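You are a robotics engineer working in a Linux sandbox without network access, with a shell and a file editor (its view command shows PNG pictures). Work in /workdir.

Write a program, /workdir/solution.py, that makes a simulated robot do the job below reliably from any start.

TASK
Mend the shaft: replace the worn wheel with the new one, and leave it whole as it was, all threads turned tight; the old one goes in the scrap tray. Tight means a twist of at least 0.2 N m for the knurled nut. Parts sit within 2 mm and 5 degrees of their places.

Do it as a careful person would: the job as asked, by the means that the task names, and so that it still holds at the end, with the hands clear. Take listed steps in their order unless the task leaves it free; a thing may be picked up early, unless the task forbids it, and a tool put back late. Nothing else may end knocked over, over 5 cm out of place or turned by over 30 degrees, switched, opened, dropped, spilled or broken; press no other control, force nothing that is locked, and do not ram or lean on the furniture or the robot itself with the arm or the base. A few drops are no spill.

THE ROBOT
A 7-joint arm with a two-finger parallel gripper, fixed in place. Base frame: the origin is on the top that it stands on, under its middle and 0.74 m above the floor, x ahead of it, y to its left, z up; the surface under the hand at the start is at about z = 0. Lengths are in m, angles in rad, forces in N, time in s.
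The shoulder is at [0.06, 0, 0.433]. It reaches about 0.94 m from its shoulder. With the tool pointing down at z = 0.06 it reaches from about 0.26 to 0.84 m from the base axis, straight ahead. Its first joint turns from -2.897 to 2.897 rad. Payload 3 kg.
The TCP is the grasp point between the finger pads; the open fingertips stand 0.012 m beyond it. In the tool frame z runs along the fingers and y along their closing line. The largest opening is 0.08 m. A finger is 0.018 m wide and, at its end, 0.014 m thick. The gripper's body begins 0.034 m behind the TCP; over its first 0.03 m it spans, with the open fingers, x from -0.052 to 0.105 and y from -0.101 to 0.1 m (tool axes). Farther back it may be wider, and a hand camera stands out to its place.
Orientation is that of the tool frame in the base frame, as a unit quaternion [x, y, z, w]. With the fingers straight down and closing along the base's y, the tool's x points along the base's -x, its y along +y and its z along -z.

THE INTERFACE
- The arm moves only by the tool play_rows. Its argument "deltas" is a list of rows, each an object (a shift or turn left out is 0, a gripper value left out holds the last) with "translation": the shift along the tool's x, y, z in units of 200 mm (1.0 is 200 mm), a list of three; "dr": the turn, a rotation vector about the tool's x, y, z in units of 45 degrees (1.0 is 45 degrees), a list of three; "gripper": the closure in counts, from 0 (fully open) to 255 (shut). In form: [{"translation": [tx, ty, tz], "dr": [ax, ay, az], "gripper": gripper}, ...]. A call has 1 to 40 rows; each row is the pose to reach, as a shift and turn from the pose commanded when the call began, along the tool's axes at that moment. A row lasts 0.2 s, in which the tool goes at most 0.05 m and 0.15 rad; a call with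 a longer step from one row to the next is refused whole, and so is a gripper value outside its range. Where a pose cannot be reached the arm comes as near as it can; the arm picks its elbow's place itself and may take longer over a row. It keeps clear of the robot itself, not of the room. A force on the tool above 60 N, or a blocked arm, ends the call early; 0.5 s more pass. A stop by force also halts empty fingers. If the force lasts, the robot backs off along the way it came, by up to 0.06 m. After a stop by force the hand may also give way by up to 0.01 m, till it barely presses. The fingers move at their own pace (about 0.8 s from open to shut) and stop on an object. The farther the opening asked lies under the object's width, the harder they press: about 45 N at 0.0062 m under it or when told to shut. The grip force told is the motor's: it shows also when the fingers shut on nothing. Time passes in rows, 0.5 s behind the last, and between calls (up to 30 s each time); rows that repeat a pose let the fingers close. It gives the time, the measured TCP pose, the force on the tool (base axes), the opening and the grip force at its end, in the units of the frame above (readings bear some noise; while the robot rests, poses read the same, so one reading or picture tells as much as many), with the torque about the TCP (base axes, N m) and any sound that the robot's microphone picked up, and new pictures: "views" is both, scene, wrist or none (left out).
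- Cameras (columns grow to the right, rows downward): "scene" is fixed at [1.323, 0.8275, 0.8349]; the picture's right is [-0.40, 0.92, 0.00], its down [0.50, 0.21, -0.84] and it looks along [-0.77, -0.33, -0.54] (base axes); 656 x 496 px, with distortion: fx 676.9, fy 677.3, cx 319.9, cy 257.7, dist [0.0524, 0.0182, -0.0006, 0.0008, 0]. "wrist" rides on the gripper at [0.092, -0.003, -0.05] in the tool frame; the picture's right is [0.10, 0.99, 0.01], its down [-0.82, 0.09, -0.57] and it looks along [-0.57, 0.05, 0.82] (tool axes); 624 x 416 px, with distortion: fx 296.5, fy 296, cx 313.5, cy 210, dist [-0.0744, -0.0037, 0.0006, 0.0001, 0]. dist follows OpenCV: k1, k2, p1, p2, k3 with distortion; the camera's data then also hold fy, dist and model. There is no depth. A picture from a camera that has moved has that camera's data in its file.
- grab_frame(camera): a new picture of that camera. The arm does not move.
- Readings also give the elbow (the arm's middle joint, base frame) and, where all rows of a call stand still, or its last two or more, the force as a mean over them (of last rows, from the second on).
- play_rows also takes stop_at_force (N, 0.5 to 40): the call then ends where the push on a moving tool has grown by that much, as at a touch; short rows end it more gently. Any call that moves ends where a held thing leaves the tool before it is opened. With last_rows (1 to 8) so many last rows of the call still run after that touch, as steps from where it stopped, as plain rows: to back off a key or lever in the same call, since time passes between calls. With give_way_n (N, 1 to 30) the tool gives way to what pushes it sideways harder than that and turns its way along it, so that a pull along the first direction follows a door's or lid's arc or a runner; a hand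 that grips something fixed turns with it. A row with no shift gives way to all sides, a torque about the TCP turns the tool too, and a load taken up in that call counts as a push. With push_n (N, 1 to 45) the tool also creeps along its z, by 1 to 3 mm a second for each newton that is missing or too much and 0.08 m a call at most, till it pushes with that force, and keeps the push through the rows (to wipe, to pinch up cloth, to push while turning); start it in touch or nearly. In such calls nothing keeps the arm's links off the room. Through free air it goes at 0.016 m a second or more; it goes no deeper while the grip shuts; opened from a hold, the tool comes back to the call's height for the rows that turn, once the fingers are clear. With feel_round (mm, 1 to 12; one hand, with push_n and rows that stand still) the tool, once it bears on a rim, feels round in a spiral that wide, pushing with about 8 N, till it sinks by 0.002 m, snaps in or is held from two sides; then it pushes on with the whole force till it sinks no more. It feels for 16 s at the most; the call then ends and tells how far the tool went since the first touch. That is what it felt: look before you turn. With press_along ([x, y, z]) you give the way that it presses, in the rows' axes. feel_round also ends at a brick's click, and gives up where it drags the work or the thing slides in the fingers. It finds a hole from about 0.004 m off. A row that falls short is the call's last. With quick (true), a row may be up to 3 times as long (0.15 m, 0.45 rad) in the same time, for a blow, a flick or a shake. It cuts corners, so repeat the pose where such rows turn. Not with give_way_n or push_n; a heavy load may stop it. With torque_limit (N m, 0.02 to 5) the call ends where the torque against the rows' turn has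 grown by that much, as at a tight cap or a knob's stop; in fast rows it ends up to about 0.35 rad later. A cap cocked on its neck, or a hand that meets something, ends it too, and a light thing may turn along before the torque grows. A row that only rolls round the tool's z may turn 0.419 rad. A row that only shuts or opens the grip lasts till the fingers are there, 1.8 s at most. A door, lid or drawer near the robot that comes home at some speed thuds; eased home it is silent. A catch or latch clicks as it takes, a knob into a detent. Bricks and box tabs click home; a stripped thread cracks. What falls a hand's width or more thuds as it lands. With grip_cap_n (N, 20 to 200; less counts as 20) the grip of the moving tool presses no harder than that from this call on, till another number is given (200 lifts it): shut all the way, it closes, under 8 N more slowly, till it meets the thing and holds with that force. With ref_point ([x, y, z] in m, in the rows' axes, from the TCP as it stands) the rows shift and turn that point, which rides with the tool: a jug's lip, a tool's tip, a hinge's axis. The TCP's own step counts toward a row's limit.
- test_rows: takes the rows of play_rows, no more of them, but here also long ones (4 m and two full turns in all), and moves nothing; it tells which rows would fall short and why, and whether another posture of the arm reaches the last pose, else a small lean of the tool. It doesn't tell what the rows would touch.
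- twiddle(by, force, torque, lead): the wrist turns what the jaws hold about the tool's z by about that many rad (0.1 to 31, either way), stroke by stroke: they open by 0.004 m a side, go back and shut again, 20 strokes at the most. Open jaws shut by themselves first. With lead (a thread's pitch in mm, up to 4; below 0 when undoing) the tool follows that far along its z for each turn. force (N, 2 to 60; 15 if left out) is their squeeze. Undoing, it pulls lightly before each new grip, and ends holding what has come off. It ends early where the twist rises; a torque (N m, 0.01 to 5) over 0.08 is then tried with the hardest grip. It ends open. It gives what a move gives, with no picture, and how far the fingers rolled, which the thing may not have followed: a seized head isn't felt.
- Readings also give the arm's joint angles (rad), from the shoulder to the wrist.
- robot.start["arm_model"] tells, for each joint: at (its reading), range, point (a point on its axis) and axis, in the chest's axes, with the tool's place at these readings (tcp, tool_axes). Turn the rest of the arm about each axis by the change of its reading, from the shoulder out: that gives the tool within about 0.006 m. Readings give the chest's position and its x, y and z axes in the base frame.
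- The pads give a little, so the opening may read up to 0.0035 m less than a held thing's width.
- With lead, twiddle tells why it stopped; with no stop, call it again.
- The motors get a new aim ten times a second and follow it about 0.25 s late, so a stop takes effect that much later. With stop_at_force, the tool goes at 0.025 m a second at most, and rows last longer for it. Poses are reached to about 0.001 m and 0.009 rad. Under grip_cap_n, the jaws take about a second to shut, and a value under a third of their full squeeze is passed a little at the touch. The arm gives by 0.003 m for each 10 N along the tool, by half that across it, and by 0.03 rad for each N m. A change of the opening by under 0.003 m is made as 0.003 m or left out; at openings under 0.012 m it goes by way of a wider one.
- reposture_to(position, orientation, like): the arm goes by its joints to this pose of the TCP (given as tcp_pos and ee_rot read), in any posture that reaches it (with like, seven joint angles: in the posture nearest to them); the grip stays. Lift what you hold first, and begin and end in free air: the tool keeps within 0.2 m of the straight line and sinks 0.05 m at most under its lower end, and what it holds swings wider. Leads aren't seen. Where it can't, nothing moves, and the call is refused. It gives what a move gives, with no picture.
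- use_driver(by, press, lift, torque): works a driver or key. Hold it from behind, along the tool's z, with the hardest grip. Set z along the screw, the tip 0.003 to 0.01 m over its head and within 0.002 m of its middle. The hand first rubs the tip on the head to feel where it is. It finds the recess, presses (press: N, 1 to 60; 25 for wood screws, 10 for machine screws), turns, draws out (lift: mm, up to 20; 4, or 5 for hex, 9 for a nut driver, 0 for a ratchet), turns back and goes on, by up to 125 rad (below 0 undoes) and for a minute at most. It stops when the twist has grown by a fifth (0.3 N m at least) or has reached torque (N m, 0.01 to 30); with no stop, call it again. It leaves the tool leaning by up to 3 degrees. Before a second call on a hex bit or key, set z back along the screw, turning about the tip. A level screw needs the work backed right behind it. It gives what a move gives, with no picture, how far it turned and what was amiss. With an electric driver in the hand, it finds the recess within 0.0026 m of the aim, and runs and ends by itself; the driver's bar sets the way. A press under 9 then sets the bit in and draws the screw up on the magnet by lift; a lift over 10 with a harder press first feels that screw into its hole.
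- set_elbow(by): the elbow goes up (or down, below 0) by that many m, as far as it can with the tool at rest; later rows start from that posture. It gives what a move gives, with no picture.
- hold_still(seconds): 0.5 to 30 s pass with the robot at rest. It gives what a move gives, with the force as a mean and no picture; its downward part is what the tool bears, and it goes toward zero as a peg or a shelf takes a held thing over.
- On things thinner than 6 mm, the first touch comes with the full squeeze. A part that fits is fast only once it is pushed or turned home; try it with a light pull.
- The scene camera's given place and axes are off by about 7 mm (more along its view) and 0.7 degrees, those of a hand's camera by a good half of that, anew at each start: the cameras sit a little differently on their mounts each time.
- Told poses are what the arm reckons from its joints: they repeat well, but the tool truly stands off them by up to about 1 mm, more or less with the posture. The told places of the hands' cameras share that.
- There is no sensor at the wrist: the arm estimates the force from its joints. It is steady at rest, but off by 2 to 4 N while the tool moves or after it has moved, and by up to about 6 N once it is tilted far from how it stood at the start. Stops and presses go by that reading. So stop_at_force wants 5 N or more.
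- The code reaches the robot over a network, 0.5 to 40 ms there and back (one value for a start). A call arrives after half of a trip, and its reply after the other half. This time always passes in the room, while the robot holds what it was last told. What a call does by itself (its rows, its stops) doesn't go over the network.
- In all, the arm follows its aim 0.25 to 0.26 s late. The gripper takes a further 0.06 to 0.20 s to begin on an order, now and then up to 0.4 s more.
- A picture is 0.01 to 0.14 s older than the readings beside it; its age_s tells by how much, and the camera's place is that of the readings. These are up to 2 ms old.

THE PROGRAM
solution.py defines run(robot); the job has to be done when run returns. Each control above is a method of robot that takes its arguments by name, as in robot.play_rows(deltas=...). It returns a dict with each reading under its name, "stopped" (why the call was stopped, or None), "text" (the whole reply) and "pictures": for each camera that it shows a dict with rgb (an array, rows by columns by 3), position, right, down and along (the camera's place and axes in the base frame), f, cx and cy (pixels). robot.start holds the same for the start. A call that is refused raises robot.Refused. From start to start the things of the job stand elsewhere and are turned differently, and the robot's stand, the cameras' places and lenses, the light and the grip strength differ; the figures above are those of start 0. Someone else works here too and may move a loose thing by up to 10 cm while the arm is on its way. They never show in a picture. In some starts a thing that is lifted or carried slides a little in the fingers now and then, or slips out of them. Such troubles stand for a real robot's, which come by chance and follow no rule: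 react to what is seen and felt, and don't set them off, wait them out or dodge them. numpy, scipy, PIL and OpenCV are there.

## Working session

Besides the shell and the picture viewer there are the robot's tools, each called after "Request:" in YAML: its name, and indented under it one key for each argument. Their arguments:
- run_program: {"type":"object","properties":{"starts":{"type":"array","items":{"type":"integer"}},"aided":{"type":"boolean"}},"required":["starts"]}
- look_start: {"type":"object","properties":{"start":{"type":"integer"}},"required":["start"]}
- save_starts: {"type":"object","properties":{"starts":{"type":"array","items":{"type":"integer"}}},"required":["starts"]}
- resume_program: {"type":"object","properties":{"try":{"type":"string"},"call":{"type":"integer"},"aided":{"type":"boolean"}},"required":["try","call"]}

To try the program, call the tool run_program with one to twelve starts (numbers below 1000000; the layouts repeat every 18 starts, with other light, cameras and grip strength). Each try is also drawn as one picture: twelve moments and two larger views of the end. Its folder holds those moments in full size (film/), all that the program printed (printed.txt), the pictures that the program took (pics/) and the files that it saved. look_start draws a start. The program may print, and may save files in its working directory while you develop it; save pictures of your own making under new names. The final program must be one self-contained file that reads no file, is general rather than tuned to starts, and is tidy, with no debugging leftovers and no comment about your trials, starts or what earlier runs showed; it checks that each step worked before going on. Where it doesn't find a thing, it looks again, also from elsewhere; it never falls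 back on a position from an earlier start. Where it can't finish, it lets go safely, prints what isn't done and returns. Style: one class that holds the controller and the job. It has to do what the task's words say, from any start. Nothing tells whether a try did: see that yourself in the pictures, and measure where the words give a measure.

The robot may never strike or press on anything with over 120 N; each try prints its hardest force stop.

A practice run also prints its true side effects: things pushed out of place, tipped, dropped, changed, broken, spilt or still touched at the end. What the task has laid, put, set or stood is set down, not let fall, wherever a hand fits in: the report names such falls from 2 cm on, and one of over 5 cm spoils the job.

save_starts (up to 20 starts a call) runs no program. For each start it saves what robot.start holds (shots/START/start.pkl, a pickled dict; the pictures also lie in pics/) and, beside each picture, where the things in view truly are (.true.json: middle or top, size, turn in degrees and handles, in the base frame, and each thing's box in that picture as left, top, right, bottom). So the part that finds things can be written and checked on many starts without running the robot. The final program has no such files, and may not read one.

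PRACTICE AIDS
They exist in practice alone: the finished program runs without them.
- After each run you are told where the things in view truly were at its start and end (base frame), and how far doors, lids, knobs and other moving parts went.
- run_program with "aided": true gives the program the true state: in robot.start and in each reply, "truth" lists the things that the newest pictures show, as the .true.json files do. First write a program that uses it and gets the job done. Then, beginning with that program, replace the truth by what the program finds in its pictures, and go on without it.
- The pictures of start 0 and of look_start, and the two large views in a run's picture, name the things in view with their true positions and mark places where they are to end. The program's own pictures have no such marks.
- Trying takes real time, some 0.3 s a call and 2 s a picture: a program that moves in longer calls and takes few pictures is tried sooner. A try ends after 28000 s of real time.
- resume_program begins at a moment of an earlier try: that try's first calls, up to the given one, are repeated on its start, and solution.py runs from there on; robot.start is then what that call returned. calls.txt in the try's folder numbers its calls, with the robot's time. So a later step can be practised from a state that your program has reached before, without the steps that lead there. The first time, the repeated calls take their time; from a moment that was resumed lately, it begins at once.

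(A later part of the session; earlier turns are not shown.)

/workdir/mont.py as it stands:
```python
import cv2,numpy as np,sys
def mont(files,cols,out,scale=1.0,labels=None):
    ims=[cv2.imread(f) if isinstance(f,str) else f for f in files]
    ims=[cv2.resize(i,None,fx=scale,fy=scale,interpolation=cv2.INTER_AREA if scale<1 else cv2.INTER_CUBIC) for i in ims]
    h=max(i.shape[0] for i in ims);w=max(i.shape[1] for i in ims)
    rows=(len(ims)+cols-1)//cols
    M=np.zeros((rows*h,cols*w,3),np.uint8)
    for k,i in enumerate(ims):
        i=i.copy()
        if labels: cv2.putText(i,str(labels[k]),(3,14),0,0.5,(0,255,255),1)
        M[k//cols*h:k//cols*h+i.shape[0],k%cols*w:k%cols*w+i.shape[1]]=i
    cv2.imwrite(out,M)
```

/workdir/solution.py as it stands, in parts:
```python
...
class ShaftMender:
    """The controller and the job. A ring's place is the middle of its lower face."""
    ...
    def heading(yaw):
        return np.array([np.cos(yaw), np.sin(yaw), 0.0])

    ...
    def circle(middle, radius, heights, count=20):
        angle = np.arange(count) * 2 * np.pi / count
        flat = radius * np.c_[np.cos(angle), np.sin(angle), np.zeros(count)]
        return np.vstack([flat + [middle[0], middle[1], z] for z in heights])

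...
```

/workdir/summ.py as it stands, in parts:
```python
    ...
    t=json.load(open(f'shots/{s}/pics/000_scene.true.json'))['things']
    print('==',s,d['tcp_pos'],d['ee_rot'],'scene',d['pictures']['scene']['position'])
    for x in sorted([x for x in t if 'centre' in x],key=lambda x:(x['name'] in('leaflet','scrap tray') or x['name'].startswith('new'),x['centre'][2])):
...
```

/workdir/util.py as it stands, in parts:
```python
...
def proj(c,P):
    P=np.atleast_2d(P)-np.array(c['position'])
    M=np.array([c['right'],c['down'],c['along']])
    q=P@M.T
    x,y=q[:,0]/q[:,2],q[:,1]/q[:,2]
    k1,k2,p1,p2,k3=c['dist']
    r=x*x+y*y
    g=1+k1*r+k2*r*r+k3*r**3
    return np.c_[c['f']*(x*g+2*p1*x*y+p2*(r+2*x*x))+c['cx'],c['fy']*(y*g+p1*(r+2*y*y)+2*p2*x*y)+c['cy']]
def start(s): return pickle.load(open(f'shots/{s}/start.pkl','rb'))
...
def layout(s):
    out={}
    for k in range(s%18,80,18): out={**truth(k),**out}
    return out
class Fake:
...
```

Request:
run_program:
  starts: [0,1,2,3,4,5,6,7,8,9,10,12]
  aided: true

```text
start 0: the program ran to its end; ended at 31 s after 24 calls; force stops 0; side effects: none; picture: runs/011_start0/film.png
truly, at the start (base frame, m): belt pulley middle [0.277, 0.405, 0.04], turned 59.0 degrees; brass spacer middle [0.277, 0.405, 0.055], turned 59.0 degrees; new wheel middle [0.515, 0.565, 0.008], turned 127.0 degrees; brass spacer middle [0.277, 0.405, 0.085], turned 59.0 degrees; ball bearing middle [0.277, 0.405, 0.098], turned 59.0 degrees; end collar middle [0.277, 0.405, 0.109], turned 59.0 degrees; knurled nut middle [0.277, 0.405, 0.125], turned 78.0 degrees; worn wheel middle [0.277, 0.405, 0.07], turned 59.0 degrees; scrap tray top [0.331, 0.576, 0.004], turned 42.0 degrees; leaflet middle [0.063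, 0.522, 0.132], turned 56.0 degrees; scrap tray middle [0.331, 0.576, 0.014], turned 42.0 degrees
truly, at the end (base frame, m): belt pulley middle [0.277, 0.405, 0.04], turned 59.0 degrees; new wheel middle [0.515, 0.565, 0.008], turned 127.0 degrees; scrap tray top [0.331, 0.576, 0.004], turned 42.0 degrees; scrap tray middle [0.331, 0.576, 0.014], turned 42.0 degrees; leaflet middle [0.063, 0.522, 0.132], turned 56.0 degrees

start 1: the program ran to its end; ended at 31 s after 24 calls; force stops 0; side effects: none; picture: runs/011_start1/film.png
truly, at the start (base frame, m): belt pulley middle [0.481, 0.228, 0.039], turned 14.0 degrees; brass spacer middle [0.481, 0.228, 0.053], turned 14.0 degrees; new wheel middle [0.727, 0.256, 0.006], turned 160.0 degrees; brass spacer middle [0.481, 0.228, 0.085], turned 14.0 degrees; ball bearing middle [0.481, 0.228, 0.098], turned 14.0 degrees; end collar middle [0.481, 0.228, 0.109], turned 14.0 degrees; knurled nut middle [0.481, 0.228, 0.124], turned 126.0 degrees; worn wheel middle [0.481, 0.228, 0.069], turned 14.0 degrees; scrap tray top [0.671, 0.358, 0.001], turned 11.0 degrees; leaflet middle [0.42, 0.499, 0.134], turned 17.0 degrees
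truly, at the end (base frame, m): belt pulley middle [0.481, 0.228, 0.039], turned 14.0 degrees; new wheel middle [0.727, 0.256, 0.006], turned 160.0 degrees; scrap tray top [0.671, 0.358, 0.001], turned 11.0 degrees; scrap tray middle [0.671, 0.358, 0.012], turned 11.0 degrees; leaflet middle [0.42, 0.499, 0.134], turned 17.0 degrees

start 2: the program ran to its end; ended at 30 s after 24 calls; force stops 0; side effects: none; picture: runs/011_start2/film.png
truly, at the start (base frame, m): belt pulley middle [0.24, -0.387, 0.039], turned 127.0 degrees; brass spacer middle [0.24, -0.387, 0.053], turned 127.0 degrees; new wheel middle [0.198, -0.302, 0.008], turned 160.0 degrees; brass spacer middle [0.24, -0.387, 0.082], turned 127.0 degrees; ball bearing middle [0.24, -0.387, 0.094], turned 127.0 degrees; end collar middle [0.24, -0.387, 0.106], turned 127.0 degrees; knurled nut middle [0.24, -0.387, 0.119], turned -142.0 degrees; worn wheel middle [0.24, -0.387, 0.067], turned 127.0 degrees; scrap tray top [0.04, -0.266, 0.004], turned 139.0 degrees; leaflet middle [0.068, -0.597, 0.133], turned 129.0 degrees; scrap tray middle [0.04, -0.266, 0.014], turned 139.0 degrees
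truly, at the end (base frame, m): belt pulley middle [0.24, -0.387, 0.039], turned 127.0 degrees; brass spacer middle [0.24, -0.387, 0.053], turned 127.0 degrees; new wheel middle [0.198, -0.302, 0.008], turned 160.0 degrees; brass spacer middle [0.24, -0.387, 0.082], turned 127.0 degrees; ball bearing middle [0.24, -0.387, 0.094], turned 127.0 degrees; end collar middle [0.24, -0.387, 0.106], turned 127.0 degrees; knurled nut middle [0.24, -0.387, 0.119], turned -142.0 degrees; worn wheel middle [0.24, -0.387, 0.067], turned 127.0 degrees; scrap tray top [0.04, -0.266, 0.004], turned 139.0 degrees; scrap tray middle [0.04, -0.266, 0.014], turned 139.0 degrees; leaflet middle [0.068, -0.597, 0.133], turned 129.0 degrees

start 3: the program ran to its end; ended at 31 s after 24 calls; force stops 0; side effects: none; picture: runs/011_start3/film.png
truly, at the start (base frame, m): belt pulley middle [0.498, -0.017, 0.04], turned 168.0 degrees; brass spacer middle [0.498, -0.017, 0.055], turned 168.0 degrees; new wheel middle [0.524, 0.112, 0.008], turned 83.0 degrees; brass spacer middle [0.498, -0.017, 0.086], turned 168.0 degrees; ball bearing middle [0.498, -0.017, 0.098], turned 168.0 degrees; end collar middle [0.498, -0.017, 0.11], turned 168.0 degrees; knurled nut middle [0.498, -0.017, 0.126], turned -47.0 degrees; worn wheel middle [0.498, -0.017, 0.07], turned 168.0 degrees; scrap tray top [0.342, 0.096, 0.003], turned 172.0 degrees
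truly, at the end (base frame, m): belt pulley middle [0.498, -0.017, 0.04], turned 168.0 degrees; brass spacer middle [0.498, -0.017, 0.055], turned 168.0 degrees; new wheel middle [0.524, 0.112, 0.008], turned 83.0 degrees; brass spacer middle [0.498, -0.017, 0.086], turned 168.0 degrees; ball bearing middle [0.498, -0.017, 0.098], turned 168.0 degrees; end collar middle [0.498, -0.017, 0.11], turned 168.0 degrees; knurled nut middle [0.498, -0.017, 0.126], turned -47.0 degrees; worn wheel middle [0.498, -0.017, 0.07], turned 168.0 degrees; scrap tray top [0.342, 0.096, 0.003], turned 172.0 degrees; scrap tray middle [0.342, 0.096, 0.013], turned 172.0 degrees; leaflet middle [0.456, -0.239, 0.139], turned 167.0 degrees

start 4: the program ran to its end; ended at 30 s after 24 calls; force stops 0; side effects: none; picture: runs/011_start4/film.png
truly, at the start (base frame, m): belt pulley middle [0.214, 0.456, 0.032], turned 41.0 degrees; brass spacer middle [0.214, 0.456, 0.046], turned 41.0 degrees; new wheel middle [0.356, 0.589, 0.0], turned -62.0 degrees; brass spacer middle [0.214, 0.456, 0.076], turned 41.0 degrees; ball bearing middle [0.214, 0.456, 0.089], turned 41.0 degrees; end collar middle [0.214, 0.456, 0.1], turned 41.0 degrees; knurled nut middle [0.214, 0.456, 0.116], turned 134.0 degrees; worn wheel middle [0.214, 0.456, 0.061], turned 41.0 degrees; scrap tray top [0.442, 0.468, -0.004], turned -56.0 degrees; leaflet middle [-0.019, 0.618, 0.117], turned 53.0 degrees
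truly, at the end (base frame, m): belt pulley middle [0.214, 0.456, 0.032], turned 41.0 degrees; brass spacer middle [0.214, 0.456, 0.046], turned 41.0 degrees; new wheel middle [0.356, 0.589, 0.0], turned -62.0 degrees; brass spacer middle [0.214, 0.456, 0.076], turned 41.0 degrees; ball bearing middle [0.214, 0.456, 0.089], turned 41.0 degrees; end collar middle [0.214, 0.456, 0.1], turned 41.0 degrees; knurled nut middle [0.214, 0.456, 0.116], turned 134.0 degrees; worn wheel middle [0.214, 0.456, 0.061], turned 41.0 degrees; scrap tray top [0.442, 0.468, -0.004], turned -56.0 degrees; scrap tray middle [0.442, 0.468, 0.006], turned -56.0 degrees; leaflet middle [-0.019, 0.618, 0.117], turned 53.0 degrees

start 5: the program ran to its end; ended at 29 s after 24 calls; force stops 0; side effects: none; picture: runs/011_start5/film.png
truly, at the start (base frame, m): belt pulley middle [0.332, -0.287, 0.036], turned 140.0 degrees; brass spacer middle [0.332, -0.287, 0.051], turned 140.0 degrees; new wheel middle [0.394, -0.174, 0.005], turned 61.0 degrees; brass spacer middle [0.332, -0.287, 0.082], turned 140.0 degrees; ball bearing middle [0.332, -0.287, 0.094], turned 140.0 degrees; end collar middle [0.332, -0.287, 0.106], turned 140.0 degrees; knurled nut middle [0.332, -0.287, 0.119], turned 140.0 degrees; worn wheel middle [0.332, -0.287, 0.066], turned 140.0 degrees; scrap tray top [0.127, -0.204, 0.0], turned 124.0 degrees; leaflet middle [0.091, -0.498, 0.122], turned 140.0 degrees
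truly, at the end (base frame, m): belt pulley middle [0.332, -0.287, 0.036], turned 140.0 degrees; brass spacer middle [0.332, -0.287, 0.051], turned 140.0 degrees; new wheel middle [0.394, -0.174, 0.005], turned 61.0 degrees; brass spacer middle [0.332, -0.287, 0.082], turned 140.0 degrees; ball bearing middle [0.332, -0.287, 0.094], turned 140.0 degrees; end collar middle [0.332, -0.287, 0.106], turned 140.0 degrees; knurled nut middle [0.332, -0.287, 0.119], turned 140.0 degrees; worn wheel middle [0.332, -0.287, 0.066], turned 140.0 degrees; scrap tray top [0.127, -0.204, 0.0], turned 124.0 degrees; scrap tray middle [0.127, -0.204, 0.01], turned 124.0 degrees; leaflet middle [0.091, -0.498, 0.122], turned 140.0 degrees

start 6: the program ran to its end; ended at 30 s after 24 calls; force stops 0; side effects: none; picture: runs/011_start6/film.png
truly, at the start (base frame, m): belt pulley middle [0.523, 0.189, 0.038], turned 46.0 degrees; brass spacer middle [0.523, 0.189, 0.052], turned 46.0 degrees; new wheel middle [0.657, 0.218, 0.007], turned -57.0 degrees; brass spacer middle [0.523, 0.189, 0.082], turned 46.0 degrees; ball bearing middle [0.523, 0.189, 0.094], turned 46.0 degrees; end collar middle [0.523, 0.189, 0.106], turned 46.0 degrees; knurled nut middle [0.523, 0.189, 0.12], turned -23.0 degrees; worn wheel middle [0.523, 0.189, 0.067], turned 46.0 degrees; scrap tray top [0.616, 0.382, 0.003], turned 59.0 degrees; leaflet middle [0.306, 0.344, 0.138], turned 44.0 degrees; scrap tray middle [0.616, 0.382, 0.013], turned 59.0 degrees
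truly, at the end (base frame, m): belt pulley middle [0.523, 0.189, 0.038], turned 46.0 degrees; brass spacer middle [0.523, 0.189, 0.052], turned 46.0 degrees; new wheel middle [0.657, 0.218, 0.007], turned -57.0 degrees; brass spacer middle [0.523, 0.189, 0.082], turned 46.0 degrees; ball bearing middle [0.523, 0.189, 0.094], turned 46.0 degrees; end collar middle [0.523, 0.189, 0.106], turned 46.0 degrees; knurled nut middle [0.523, 0.189, 0.12], turned -23.0 degrees; worn wheel middle [0.523, 0.189, 0.067], turned 46.0 degrees; scrap tray top [0.616, 0.382, 0.003], turned 59.0 degrees; scrap tray middle [0.616, 0.382, 0.013], turned 59.0 degrees; leaflet middle [0.306, 0.344, 0.138], turned 44.0 degrees

start 7: the program ran to its end; ended at 33 s after 24 calls; force stops 0; side effects: none; picture: runs/011_start7/film.png
truly, at the start (base frame, m): belt pulley middle [0.599, 0.494, 0.037], turned 47.0 degrees; brass spacer middle [0.599, 0.494, 0.051], turned 47.0 degrees; new wheel middle [0.677, 0.388, 0.006], turned -84.0 degrees; brass spacer middle [0.599, 0.494, 0.081], turned 47.0 degrees; ball bearing middle [0.599, 0.494, 0.093], turned 47.0 degrees; end collar middle [0.599, 0.494, 0.104], turned 47.0 degrees; knurled nut middle [0.599, 0.494, 0.119], turned -28.0 degrees; worn wheel middle [0.599, 0.494, 0.066], turned 47.0 degrees; scrap tray top [0.663, 0.603, 0.001], turned -40.0 degrees; leaflet middle [0.376, 0.642, 0.136], turned 44.0 degrees
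truly, at the end (base frame, m): belt pulley middle [0.599, 0.494, 0.037], turned 47.0 degrees; brass spacer middle [0.599, 0.494, 0.051], turned 47.0 degrees; new wheel middle [0.677, 0.388, 0.006], turned -84.0 degrees; brass spacer middle [0.599, 0.494, 0.081], turned 47.0 degrees; ball bearing middle [0.599, 0.494, 0.093], turned 47.0 degrees; end collar middle [0.599, 0.494, 0.104], turned 47.0 degrees; knurled nut middle [0.599, 0.494, 0.119], turned -28.0 degrees; worn wheel middle [0.599, 0.494, 0.066], turned 47.0 degrees; scrap tray top [0.663, 0.603, 0.001], turned -40.0 degrees; scrap tray middle [0.663, 0.603, 0.01], turned -40.0 degrees; leaflet middle [0.376, 0.642, 0.136], turned 44.0 degrees

start 8: the program ran to its end; ended at 29 s after 24 calls; force stops 0; side effects: none; picture: runs/011_start8/film.png
truly, at the start (base frame, m): belt pulley middle [0.491, 0.054, 0.041], turned -175.0 degrees; new wheel middle [0.284, 0.218, 0.008], turned 180.0 degrees; brass spacer middle [0.491, 0.054, 0.088], turned -175.0 degrees; ball bearing middle [0.491, 0.054, 0.101], turned -175.0 degrees; end collar middle [0.491, 0.054, 0.112], turned -175.0 degrees; knurled nut middle [0.491, 0.054, 0.13], turned -126.0 degrees; worn wheel middle [0.491, 0.054, 0.072], turned -175.0 degrees; scrap tray top [0.276, -0.036, 0.004], turned -172.0 degrees; leaflet middle [0.61, -0.141, 0.123], turned 169.0 degrees; scrap tray middle [0.276, -0.036, 0.014], turned -172.0 degrees
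truly, at the end (base frame, m): new wheel middle [0.284, 0.218, 0.008], turned 180.0 degrees; brass spacer middle [0.491, 0.054, 0.088], turned -175.0 degrees; ball bearing middle [0.491, 0.054, 0.101], turned -175.0 degrees; end collar middle [0.491, 0.054, 0.112], turned -175.0 degrees; knurled nut middle [0.491, 0.054, 0.13], turned -126.0 degrees; worn wheel middle [0.491, 0.054, 0.072], turned -175.0 degrees; scrap tray top [0.276, -0.036, 0.004], turned -172.0 degrees; scrap tray middle [0.276, -0.036, 0.014], turned -172.0 degrees

start 9: the program ran to its end; ended at 30 s after 24 calls; force stops 0; side effects: none; picture: runs/011_start9/film.png
truly, at the start (base frame, m): belt pulley middle [0.488, 0.023, 0.034], turned -178.0 degrees; brass spacer middle [0.488, 0.023, 0.049], turned -178.0 degrees; new wheel middle [0.417, 0.155, 0.002], turned 11.0 degrees; brass spacer middle [0.488, 0.023, 0.08], turned -178.0 degrees; ball bearing middle [0.488, 0.023, 0.093], turned -178.0 degrees; end collar middle [0.488, 0.023, 0.104], turned -178.0 degrees; knurled nut middle [0.488, 0.023, 0.118], turned -178.0 degrees; worn wheel middle [0.488, 0.023, 0.064], turned -178.0 degrees; scrap tray top [0.309, 0.007, -0.003], turned -6.0 degrees
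truly, at the end (base frame, m): belt pulley middle [0.488, 0.023, 0.034], turned -178.0 degrees; brass spacer middle [0.488, 0.023, 0.049], turned -178.0 degrees; new wheel middle [0.417, 0.155, 0.002], turned 11.0 degrees; brass spacer middle [0.488, 0.023, 0.08], turned -178.0 degrees; ball bearing middle [0.488, 0.023, 0.093], turned -178.0 degrees; end collar middle [0.488, 0.023, 0.104], turned -178.0 degrees; knurled nut middle [0.488, 0.023, 0.118], turned -178.0 degrees; worn wheel middle [0.488, 0.023, 0.064], turned -178.0 degrees; scrap tray top [0.309, 0.007, -0.003], turned -6.0 degrees; scrap tray middle [0.309, 0.007, 0.007], turned -6.0 degrees; leaflet middle [0.588, -0.205, 0.12], turned -176.0 degrees

start 10: the program ran to its end; ended at 27 s after 24 calls; force stops 0; side effects: none; picture: runs/011_start10/film.png
truly, at the start (base frame, m): belt pulley middle [0.486, 0.196, 0.034], turned 9.0 degrees; brass spacer middle [0.486, 0.196, 0.048], turned 9.0 degrees; new wheel middle [0.549, 0.303, 0.003], turned -47.0 degrees; brass spacer middle [0.486, 0.196, 0.078], turned 9.0 degrees; ball bearing middle [0.486, 0.196, 0.091], turned 9.0 degrees; end collar middle [0.486, 0.196, 0.102], turned 9.0 degrees; knurled nut middle [0.486, 0.196, 0.115], turned 9.0 degrees; worn wheel middle [0.486, 0.196, 0.063], turned 9.0 degrees; scrap tray top [0.696, 0.298, -0.002], turned 15.0 degrees; leaflet middle [0.399, 0.46, 0.134], turned 14.0 degrees; scrap tray middle [0.696, 0.298, 0.008], turned 15.0 degrees
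truly, at the end (base frame, m): belt pulley middle [0.486, 0.196, 0.034], turned 9.0 degrees; brass spacer middle [0.486, 0.196, 0.048], turned 9.0 degrees; new wheel middle [0.549, 0.303, 0.003], turned -47.0 degrees; brass spacer middle [0.486, 0.196, 0.078], turned 9.0 degrees; ball bearing middle [0.486, 0.196, 0.091], turned 9.0 degrees; end collar middle [0.486, 0.196, 0.102], turned 9.0 degrees; knurled nut middle [0.486, 0.196, 0.115], turned 9.0 degrees; worn wheel middle [0.486, 0.196, 0.063], turned 9.0 degrees; scrap tray top [0.696, 0.298, -0.002], turned 15.0 degrees; scrap tray middle [0.696, 0.298, 0.008], turned 15.0 degrees; leaflet middle [0.399, 0.46, 0.134], turned 14.0 degrees

start 12: the program ran to its end; ended at 30 s after 24 calls; force stops 0; side effects: none; picture: runs/011_start12/film.png
truly, at the start (base frame, m): belt pulley middle [0.406, 0.028, 0.037], turned 169.0 degrees; brass spacer middle [0.406, 0.028, 0.051], turned 169.0 degrees; new wheel middle [0.199, 0.259, 0.004], turned -178.0 degrees; brass spacer middle [0.406, 0.028, 0.083], turned 169.0 degrees; ball bearing middle [0.406, 0.028, 0.096], turned 169.0 degrees; end collar middle [0.406, 0.028, 0.108], turned 169.0 degrees; knurled nut middle [0.406, 0.028, 0.125], turned 111.0 degrees; worn wheel middle [0.406, 0.028, 0.067], turned 169.0 degrees; scrap tray top [0.259, -0.003, -0.001], turned 112.0 degrees; scrap tray middle [0.259, -0.003, 0.008], turned 112.0 degrees; leaflet middle [0.396, -0.262, 0.134], turned 171.0 degrees
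truly, at the end (base frame, m): belt pulley middle [0.406, 0.028, 0.037], turned 169.0 degrees; brass spacer middle [0.406, 0.028, 0.051], turned 169.0 degrees; new wheel middle [0.199, 0.259, 0.004], turned -178.0 degrees; brass spacer middle [0.406, 0.028, 0.083], turned 169.0 degrees; ball bearing middle [0.406, 0.028, 0.096], turned 169.0 degrees; end collar middle [0.406, 0.028, 0.108], turned 169.0 degrees; knurled nut middle [0.406, 0.028, 0.125], turned 111.0 degrees; worn wheel middle [0.406, 0.028, 0.067], turned 169.0 degrees; scrap tray top [0.259, -0.003, -0.001], turned 112.0 degrees; scrap tray middle [0.259, -0.003, 0.008], turned 112.0 degrees
```

```bash
cd /workdir; cat >> util.py <<'E'
from PIL import Image
def load(f):
    c=json.load(open(f[:-4]+'.json')); c={k:np.array(v) if isinstance(v,list) else v for k,v in c.items()}
    c['rgb']=np.array(Image.open(f).convert('RGB')); return c
def pics(run,cam='wrist'): return [load(f) for f in sorted(glob.glob(f'runs/{run}/pics/*_{cam}.png'))]
E
python3 -c "
from util import *
ims=[]
for s in [0,7,12,9]:
    p=pics(f'011_start{s}'); ims+=[c['rgb'][:,:,::-1] for c in p[1:5]]
mont(ims,4,'v/a.jpg',.62)"
```

```text
(no output)
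```

View /workdir/v/a.jpg

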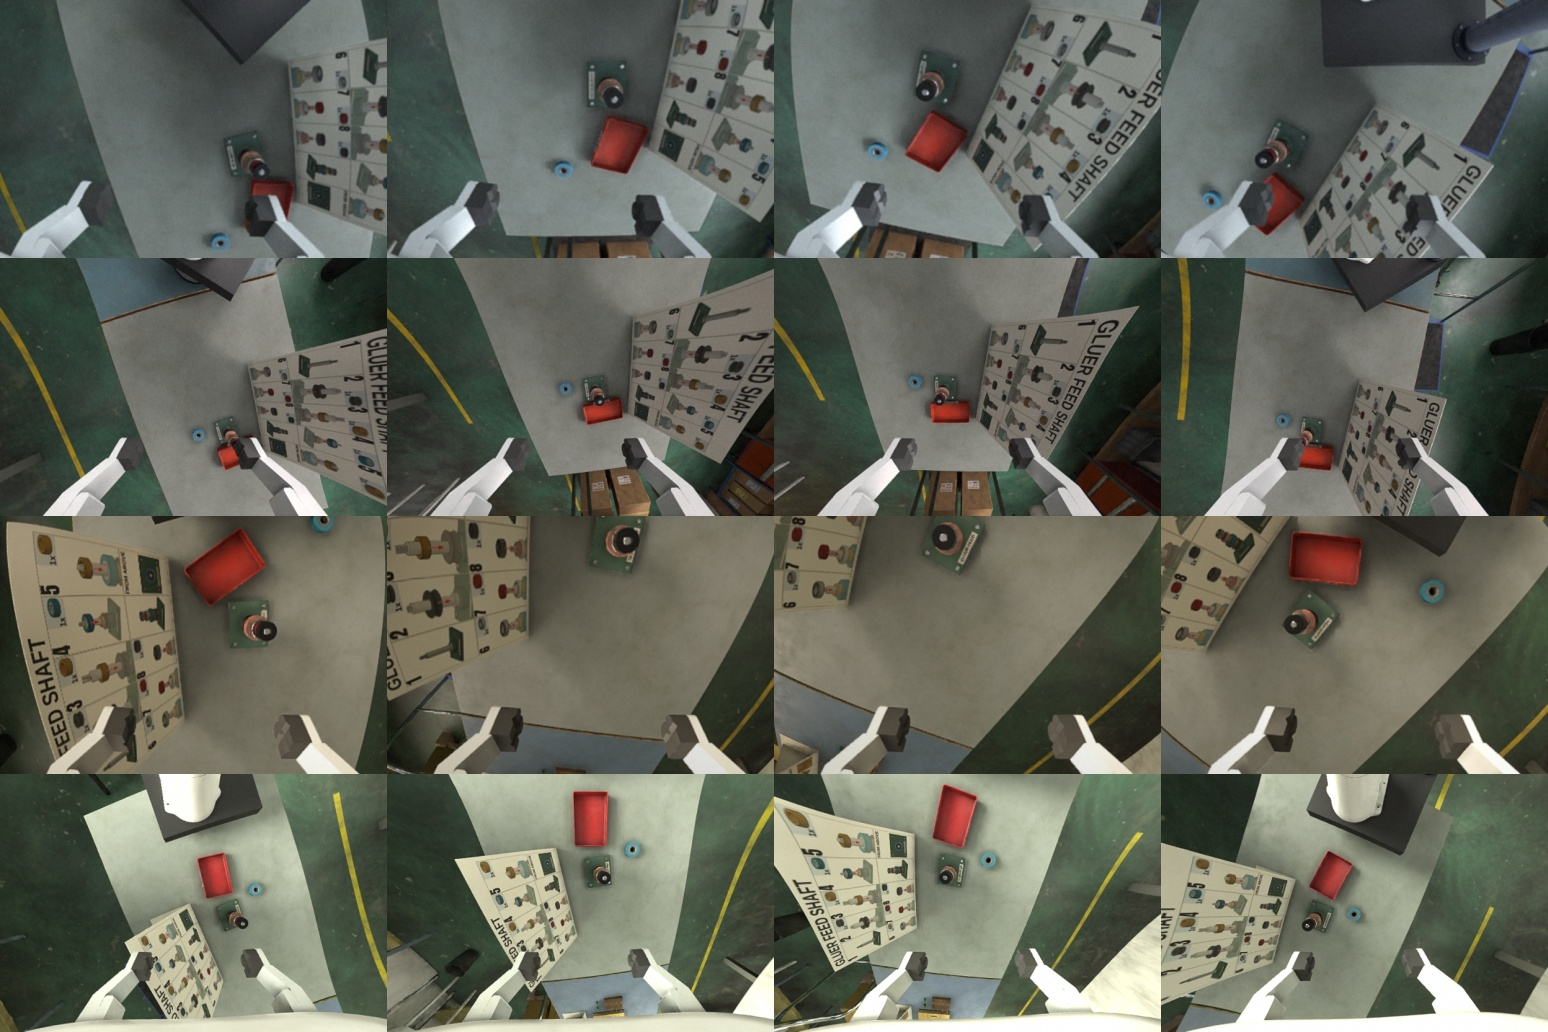

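```bash
cd /workdir; cat > src/30_vision.py <<'E'
    # ------------------------------------------------------------------ seeing

    @staticmethod
    def tones(rgb):
        """Brightness, red against green and yellow against blue, on a logarithmic scale."""
        r, g, b = np.moveaxis(np.log(np.asarray(rgb, np.float32) + 12), -1, 0)
        return np.stack([(r + g + b) / 6, r - g, (r + g) / 2 - b], axis=-1)

    def look(self, camera="wrist"):
        return self.as_view(self.robot.grab_frame(camera=camera)["pictures"][camera], camera)

    def as_view(self, picture, camera):
        rgb = cv2.GaussianBlur(np.asarray(picture["rgb"], np.float32), (0, 0), 0.6)
        return {
            "rgb": rgb, "tones": self.tones(rgb), "eye": np.array(picture["position"], float),
            "axes": np.array([picture["right"], picture["down"], picture["along"]], float),
            "focal": np.array([picture["f"], picture.get("fy", picture["f"])]),
            "middle": np.array([picture["cx"], picture["cy"]]),
            "dist": np.array(picture.get("dist", np.zeros(5))),
            "hand": (self.pos, self.rot, self.width, self.held) if camera == "wrist" else None,
        }

    def camera(self, view, mount=None):
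        """A camera's place and axes, corrected for how it truly sits on the hand."""
        if view["hand"] is None:
            return view["eye"], view["axes"]
        mount = self.mount if mount is None else mount
        return (view["eye"] + mount[:3] @ view["axes"],
                cv2.Rodrigues(mount[3:])[0] @ view["axes"])

    def project(self, view, points, mount=None):
        """Pixels of points; those far outside the field of view come to -1000."""
        eye, axes = self.camera(view, mount)
        local = (points - eye) @ axes.T
        depth = np.maximum(local[..., 2], 1e-3)
        x, y = local[..., 0] / depth, local[..., 1] / depth
        k1, k2, p1, p2, k3 = view["dist"]
        r2 = x * x + y * y
        gain = 1 + r2 * (k1 + r2 * (k2 + r2 * k3))
        bent = np.stack([x * gain + 2 * p1 * x * y + p2 * (r2 + 2 * x * x),
                         y * gain + p1 * (r2 + 2 * y * y) + 2 * p2 * x * y], axis=-1)
        pixels = bent * view["focal"] + view["middle"]
        pixels[r2 > 1.4 * np.sum((view["middle"] / view["focal"]) ** 2)] = -1000
        return pixels

    @staticmethod
    def sample(image, pixels):
        return cv2.remap(image, pixels.astype(np.float32), None, cv2.INTER_LINEAR,
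                         borderMode=cv2.BORDER_REPLICATE)

    def in_sight(self, view, points, margin=0.003):
        """Which points lie in the picture and not behind the hand or what it holds."""
        pixels = self.project(view, points)
        seen = np.all((pixels > 4) & (pixels < np.array(view["rgb"].shape[1::-1]) - 5), axis=-1)
        if view["hand"] is None:
            return seen
        pos, rot, width, held = view["hand"]
        side = width / 2
        finger = np.array([[[-0.009, side, -0.008], [0.009, side + 0.014, 0.012]],
                           [[-0.011, side + 0.004, -0.034], [0.011, side + 0.027, -0.008]]])
        boxes = [self.HAND[0], *finger, *np.sort(finger * [1, -1, 1], axis=1)]
        if held:
            boxes.append(np.array([[-side - 0.008, -side, -side], [side, side, side + 0.012]]))
        eye = (self.camera(view)[0] - pos) @ rot
        ray = (points - pos) @ rot - eye + 1e-9
        for low, high in boxes:
            a, b = (low - margin - eye) / ray, (high + margin - eye) / ray
            enter, leave = np.minimum(a, b).max(-1), np.maximum(a, b).min(-1)
            seen &= (enter > leave) | (enter > 1) | (leave < 0)
        return seen

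    def layers(self, names, scale=None, nut_gap=0.0):
        """Rings one on another as cylinders: foot, top, radius, side colour and face bands."""
        scale = self.scale if scale is None else scale
        found, foot = [], 0.0
        for name in names:
            radius, thickness, side, bands = self.RINGS[name]
            foot += nut_gap if name == "nut" else 0.0
            found.append((foot, foot + scale * thickness, scale * radius, side,
                          [(scale * edge, colour) for edge, colour in bands]))
            foot += scale * thickness
        if "boss" in names:
            for radius, top in (self.SHAFT, self.STUD):
                found.append((0.0, scale * top, scale * radius, None, []))
        return found

    @staticmethod
    def uncovered(points, toward, layers):
        """Which points, given from the cylinders' axis, are seen along the directions toward."""
        toward = np.broadcast_to(toward, points.shape)
        run = toward[:, :2] / np.maximum(toward[:, 2:], 1e-3)
        nearest = -(points[:, :2] * run).sum(1) / np.maximum((run ** 2).sum(1), 1e-9)
        seen = np.ones(len(points), bool)
        for foot, top, radius, _, _ in layers:
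            low, high = np.maximum(foot - points[:, 2], 0), top - points[:, 2]
            passing = points[:, :2] + run * np.clip(nearest, low, high)[:, None]
            seen &= (high < 1e-4) | (np.linalg.norm(passing, axis=1) > radius - 1e-4)
        return seen

    def patches(self, layers, ground, elevation):
        """Places, tones and apparent areas of the patches seen from +x at this elevation."""
        points, colours, areas = [], [], []
        ground_radius, ground_colour = ground
        mat = (0.0, 0.0, ground_radius, None, [(ground_radius, ground_colour), (layers[0][2], None)])
        for foot, top, radius, side, bands in [mat] + layers:
            for (outer, colour), (inner, _) in zip(bands, bands[1:] + [(0.0, None)]):
                for middle in inner + (outer - inner) * np.array([0.3, 0.75] if colour else []):
                    points += list(self.circle([0, 0], middle, [top], 12))
                    colours += [colour] * 12
                    areas += [middle * (outer - inner) * np.pi / 12 * np.sin(elevation)] * 12
            for angle in np.radians([-60, -28, 0, 28, 60] if side else []):
                for share in (0.27, 0.73):
                    points.append(radius * self.heading(angle) + (foot + share * (top - foot)) * self.UP)
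                    colours.append(side)
                    areas.append(radius * (top - foot) * np.cos(angle) * np.cos(elevation) / 3.8)
        points = np.array(points)
        seen = self.uncovered(points, np.array([np.cos(elevation), 0, np.sin(elevation)]), layers)
        tones = self.tones([self.COLOURS[c] for c in colours]) - self.tones(self.COLOURS["table"])
        return points[seen], tones[seen], np.array(areas)[seen]

    def table_tone(self, view):
        """The tone that most of the table has in this picture, as a white balance."""
        if "table" not in view:
            middle = np.array([0.45, 0.0]) if self.axis is None else self.axis
            points = self.grid(middle, 0.4, 0.015)
            seen = points[self.in_sight(view, points)]
            tones = self.sample(view["tones"], self.project(view, (seen if len(seen) else points)[None]))[0]
            alike = np.linalg.norm(tones[::5, None, 1:] - tones[:, 1:], axis=2) < 0.03
            grey = np.exp(-(tones[::5, 1] / 0.2) ** 2)
            view["table"] = tones[alike[np.argmax(alike.sum(1) * grey)]].mean(0)
        return view["table"]

    def grid(self, middle, reach, step):
        run = np.arange(-reach, reach + step / 2, step)
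        x, y = np.meshgrid(middle[0] + run, middle[1] + run)
        return np.c_[x.ravel(), y.ravel(), np.full(x.size, self.table)]

    def likeness(self, view, layers, ground, places):
        """For each place, how well (up to 1) the picture shows the cylinders standing there."""
        toward = self.camera(view)[0] - places - layers[-1][1] / 2 * self.UP
        level = np.linalg.norm(toward[:, :2], axis=1) + 1e-9
        steps = np.round(np.arctan2(toward[:, 2], level) / 0.1)
        white = self.table_tone(view)
        score = np.zeros(len(places))
        for step in np.unique(steps):
            points, tones, areas = self.patches(layers, ground, np.clip(0.1 * step, 0.1, 1.55))
            weight = areas / areas.sum()
            tones[:, 0] -= weight @ tones[:, 0]
            power = weight @ (tones ** 2).sum(1)
            chosen = np.flatnonzero(steps == step)
            for part in np.array_split(chosen, len(chosen) // 2000 + 1):
                cos, sin = (toward[part, :2] / level[part, None]).T[:, :, None]
                turned = np.stack([cos * points[:, 0] - sin * points[:, 1],
                                   sin * points[:, 0] + cos * points[:, 1],
                                   np.ones_like(cos) * points[:, 2]], axis=-1)
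                seen = self.sample(view["tones"], self.project(view, places[part, None] + turned)) - white
                seen[..., 0] -= (seen[..., 0] @ weight)[:, None]
                shared, own = (seen * tones).sum(2) @ weight, (seen ** 2).sum(2) @ weight
                gain = np.clip(np.sqrt(own / power), 0.7, 1.4)
                score[part] = 2 * gain * shared / (own + gain ** 2 * power)
        return score

    def best_place(self, views, layers, ground, places):
        """The place that the views together speak for most, and how strongly."""
        total, count = np.zeros(len(places)), np.zeros(len(places))
        for view in views:
            seen = self.in_sight(view, places + layers[-1][1] / 2 * self.UP)
            if seen.any():
                total[seen] += np.maximum(self.likeness(view, layers, ground, places[seen]), 0) ** 2
                count[seen] += 1
        score = np.sqrt(total / np.maximum(count, 1.0 if len(views) == 1 else 1.3))
        return places[np.argmax(score)].copy(), score.max()

    def rims(self, layers, count=48):
        """Points on the edges of the cylinders, and their tangents."""
        circles = []
        for foot, top, radius, _, bands in layers:
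            circles += [(edge, top) for edge, _ in bands] + ([(radius, foot)] if bands else [])
        points = np.vstack([self.circle([0, 0], radius, [z], count) for radius, z in circles])
        return points, np.cross(self.UP, points)

    def edges_near(self, view, points, tangents, reach):
        """The picture's edges within reach pixels of the points: pixels, normals and weights."""
        pixels = self.project(view, points)
        along = self.project(view, points + 0.01 * tangents) - pixels
        normals = along[:, ::-1] * [1, -1] / (np.linalg.norm(along, axis=1)[:, None] + 1e-9)
        offsets = np.arange(-reach - 0.75, reach + 0.76, 0.25)
        strip = self.sample(view["rgb"], pixels[:, None] + offsets[:, None] * normals[:, None])
        slope, offsets = np.linalg.norm(strip[:, 4:] - strip[:, :-4], axis=2), offsets[3:-3]
        peaks = (slope[:, 1:-1] >= slope[:, :-2]) & (slope[:, 1:-1] > slope[:, 2:])
        strength = slope[:, 1:-1] * peaks
        best = np.argmax(strength * np.exp(-(offsets / reach) ** 2), axis=1)
        strength = strength[np.arange(len(best)), best]
        return pixels + offsets[best, None] * normals, normals, np.clip((strength - 4) / 16, 0, 1)

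    def fit_rims(self, views, model, guess, spread, reaches):
        """Fits values to the edges in the views; model(values) gives layers, place, axes, mount.

        Returns the values and the share of the rims that lie on an edge.
        """
        def world(values):
            layers, place, axes, mount = model(values)
            return self.rims(layers)[0] @ axes.T + place, mount

        def misses(values):
            points, mount = world(values)
            return np.concatenate([((self.project(view, points[seen], mount) - pixels) * normals).sum(1)
                                   for view, seen, pixels, normals, _ in found])

        values = np.array(guess, float)
        for reach in reaches:
            layers, place, axes, self.mount = model(values)
            local, tangents = self.rims(layers)
            points, found = world(values)[0], []
            for view in views:
                bare = dict(view, hand=view["hand"][:3] + (None,))
                toward = (self.camera(view)[0] - points) @ axes
                seen = self.uncovered(local, toward, layers) & self.in_sight(bare, points, 0.001)
                if seen.any():
                    found.append((view, seen, *self.edges_near(view, points[seen],
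                                                               tangents[seen] @ axes.T, reach)))
            if not found:
                return values, 0.0
            strength = np.concatenate([entry[4] for entry in found])
            weight = np.sqrt(strength / (1 + (2 * misses(values) / reach) ** 4)) / 2
            values = least_squares(lambda v: np.r_[weight * misses(v), (v - guess) / spread], values,
                                   x_scale=spread, method="lm", max_nfev=4 * len(values) + 4).x
        return values, np.mean(strength * (np.abs(misses(values)) < 0.8))

E
cat > build.sh <<'E'
cat src/[0-9]*.py $1 > solution.py
E
sh build.sh; cat > t_coarse.py <<'E'
from util import *
from solution import ShaftMender
import time
for s in range(0,80):
    m=ShaftMender(Fake(s)); T=layout(s); c=np.array(T['worn wheel']['centre'][:2])
    P=m.grid([.2,0],.8,.006); r=np.linalg.norm(P[:,:2]-[.06,0],axis=1); P=P[(r>.22)&(r<.85)&(P[:,0]>-.1)]
    o=[]
    for cam in('scene','wrist'):
        v=m.as_view(m.robot.start['pictures'][cam],cam); t=time.time()
        p,sc=m.best_place([v],m.layers(m.stack,nut_gap=.002),(.047,'green'),P)
        o.append('%3.0f/%.2f'%(np.linalg.norm(p[:2]-c)*1e3,sc))
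    print('%2d'%s,*o,end=' | ' if s%5<4 else '\n',flush=True)
print(time.time()-t)
E
time python3 t_coarse.py
```

```text
 0  43/0.73   1/0.72 |  1   9/0.70   4/0.76 |  2  13/0.68   6/0.80 |  3  18/0.79  15/0.71 |  4   4/0.88   4/0.78
 5   4/0.87   4/0.81 |  6  17/0.82   1/0.73 |  7  10/0.74  12/0.76 |  8  19/0.73   2/0.68 |  9  21/0.86   2/0.69
10   6/0.84   6/0.61 | 11  20/0.89   5/0.69 | 12  50/0.71 574/0.49 | 13  20/0.71   9/0.79 | 14  34/0.92   6/0.50
15   6/0.73   7/0.57 | 16  13/0.74  13/0.63 | 17   2/0.75  14/0.86 | 18  22/0.71 706/0.46 | 19  32/0.83   2/0.81
20   7/0.66   5/0.78 | 21   3/0.79   3/0.64 | 22  20/0.75   3/0.73 | 23   4/0.77   4/0.47 | 24   5/0.72  11/0.61
25  23/0.84  23/0.78 | 26   5/0.78   2/0.69 | 27  23/0.85  14/0.73 | 28   6/0.84   8/0.78 | 29   1/0.63   5/0.79
30  10/0.84 594/0.50 | 31  30/0.80  11/0.75 | 32  13/0.74   4/0.78 | 33  19/0.86  11/0.61 | 34  13/0.82   9/0.73
35  12/0.72   4/0.80 | 36   9/0.73   7/0.62 | 37  19/0.71   2/0.80 | 38   6/0.75   9/0.76 | 39  15/0.86   7/0.74
40  26/0.71   4/0.68 | 41   5/0.70 564/0.53 | 42  17/0.74   7/0.68 | 43   2/0.75   6/0.77 | 44  17/0.75   2/0.53
45  28/0.87  11/0.68 | 46  63/0.76   6/0.79 | 47  19/0.76   1/0.76 | 48  13/0.72   4/0.68 | 49   6/0.86   6/0.78
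50   6/0.72   9/0.53 | 51  11/0.85   7/0.76 | 52   4/0.86 620/0.48 | 53  21/0.72   2/0.72 | 54  19/0.76   7/0.68
55  16/0.65  10/0.72 | 56  16/0.73 536/0.45 | 57   3/0.73   3/0.65 | 58  31/0.79 557/0.48 | 59  10/0.88   9/0.81
60  15/0.74   5/0.72 | 61  19/0.89   5/0.74 | 62  10/0.72  15/0.68 | 63  86/0.82   7/0.79 | 64   0/0.93  12/0.69
65   5/0.76   5/0.62 | 66  20/0.68   4/0.71 | 67  44/0.74  14/0.70 | 68  16/0.69   4/0.78 | 69  41/0.83  12/0.62
70  23/0.82   9/0.78 | 71  10/0.68   4/0.60 | 72  12/0.67   7/0.77 | 73   8/0.89   2/0.70 | 74  18/0.71 611/0.52
75  16/0.66   3/0.61 | 76  21/0.82   8/0.64 | 77  18/0.80   4/0.79 | 78  10/0.80   9/0.72 | 79  11/0.68   4/0.80
0.3018758296966553
real	0m52.858s
user	0m47.359s
sys	0m7.314s
```

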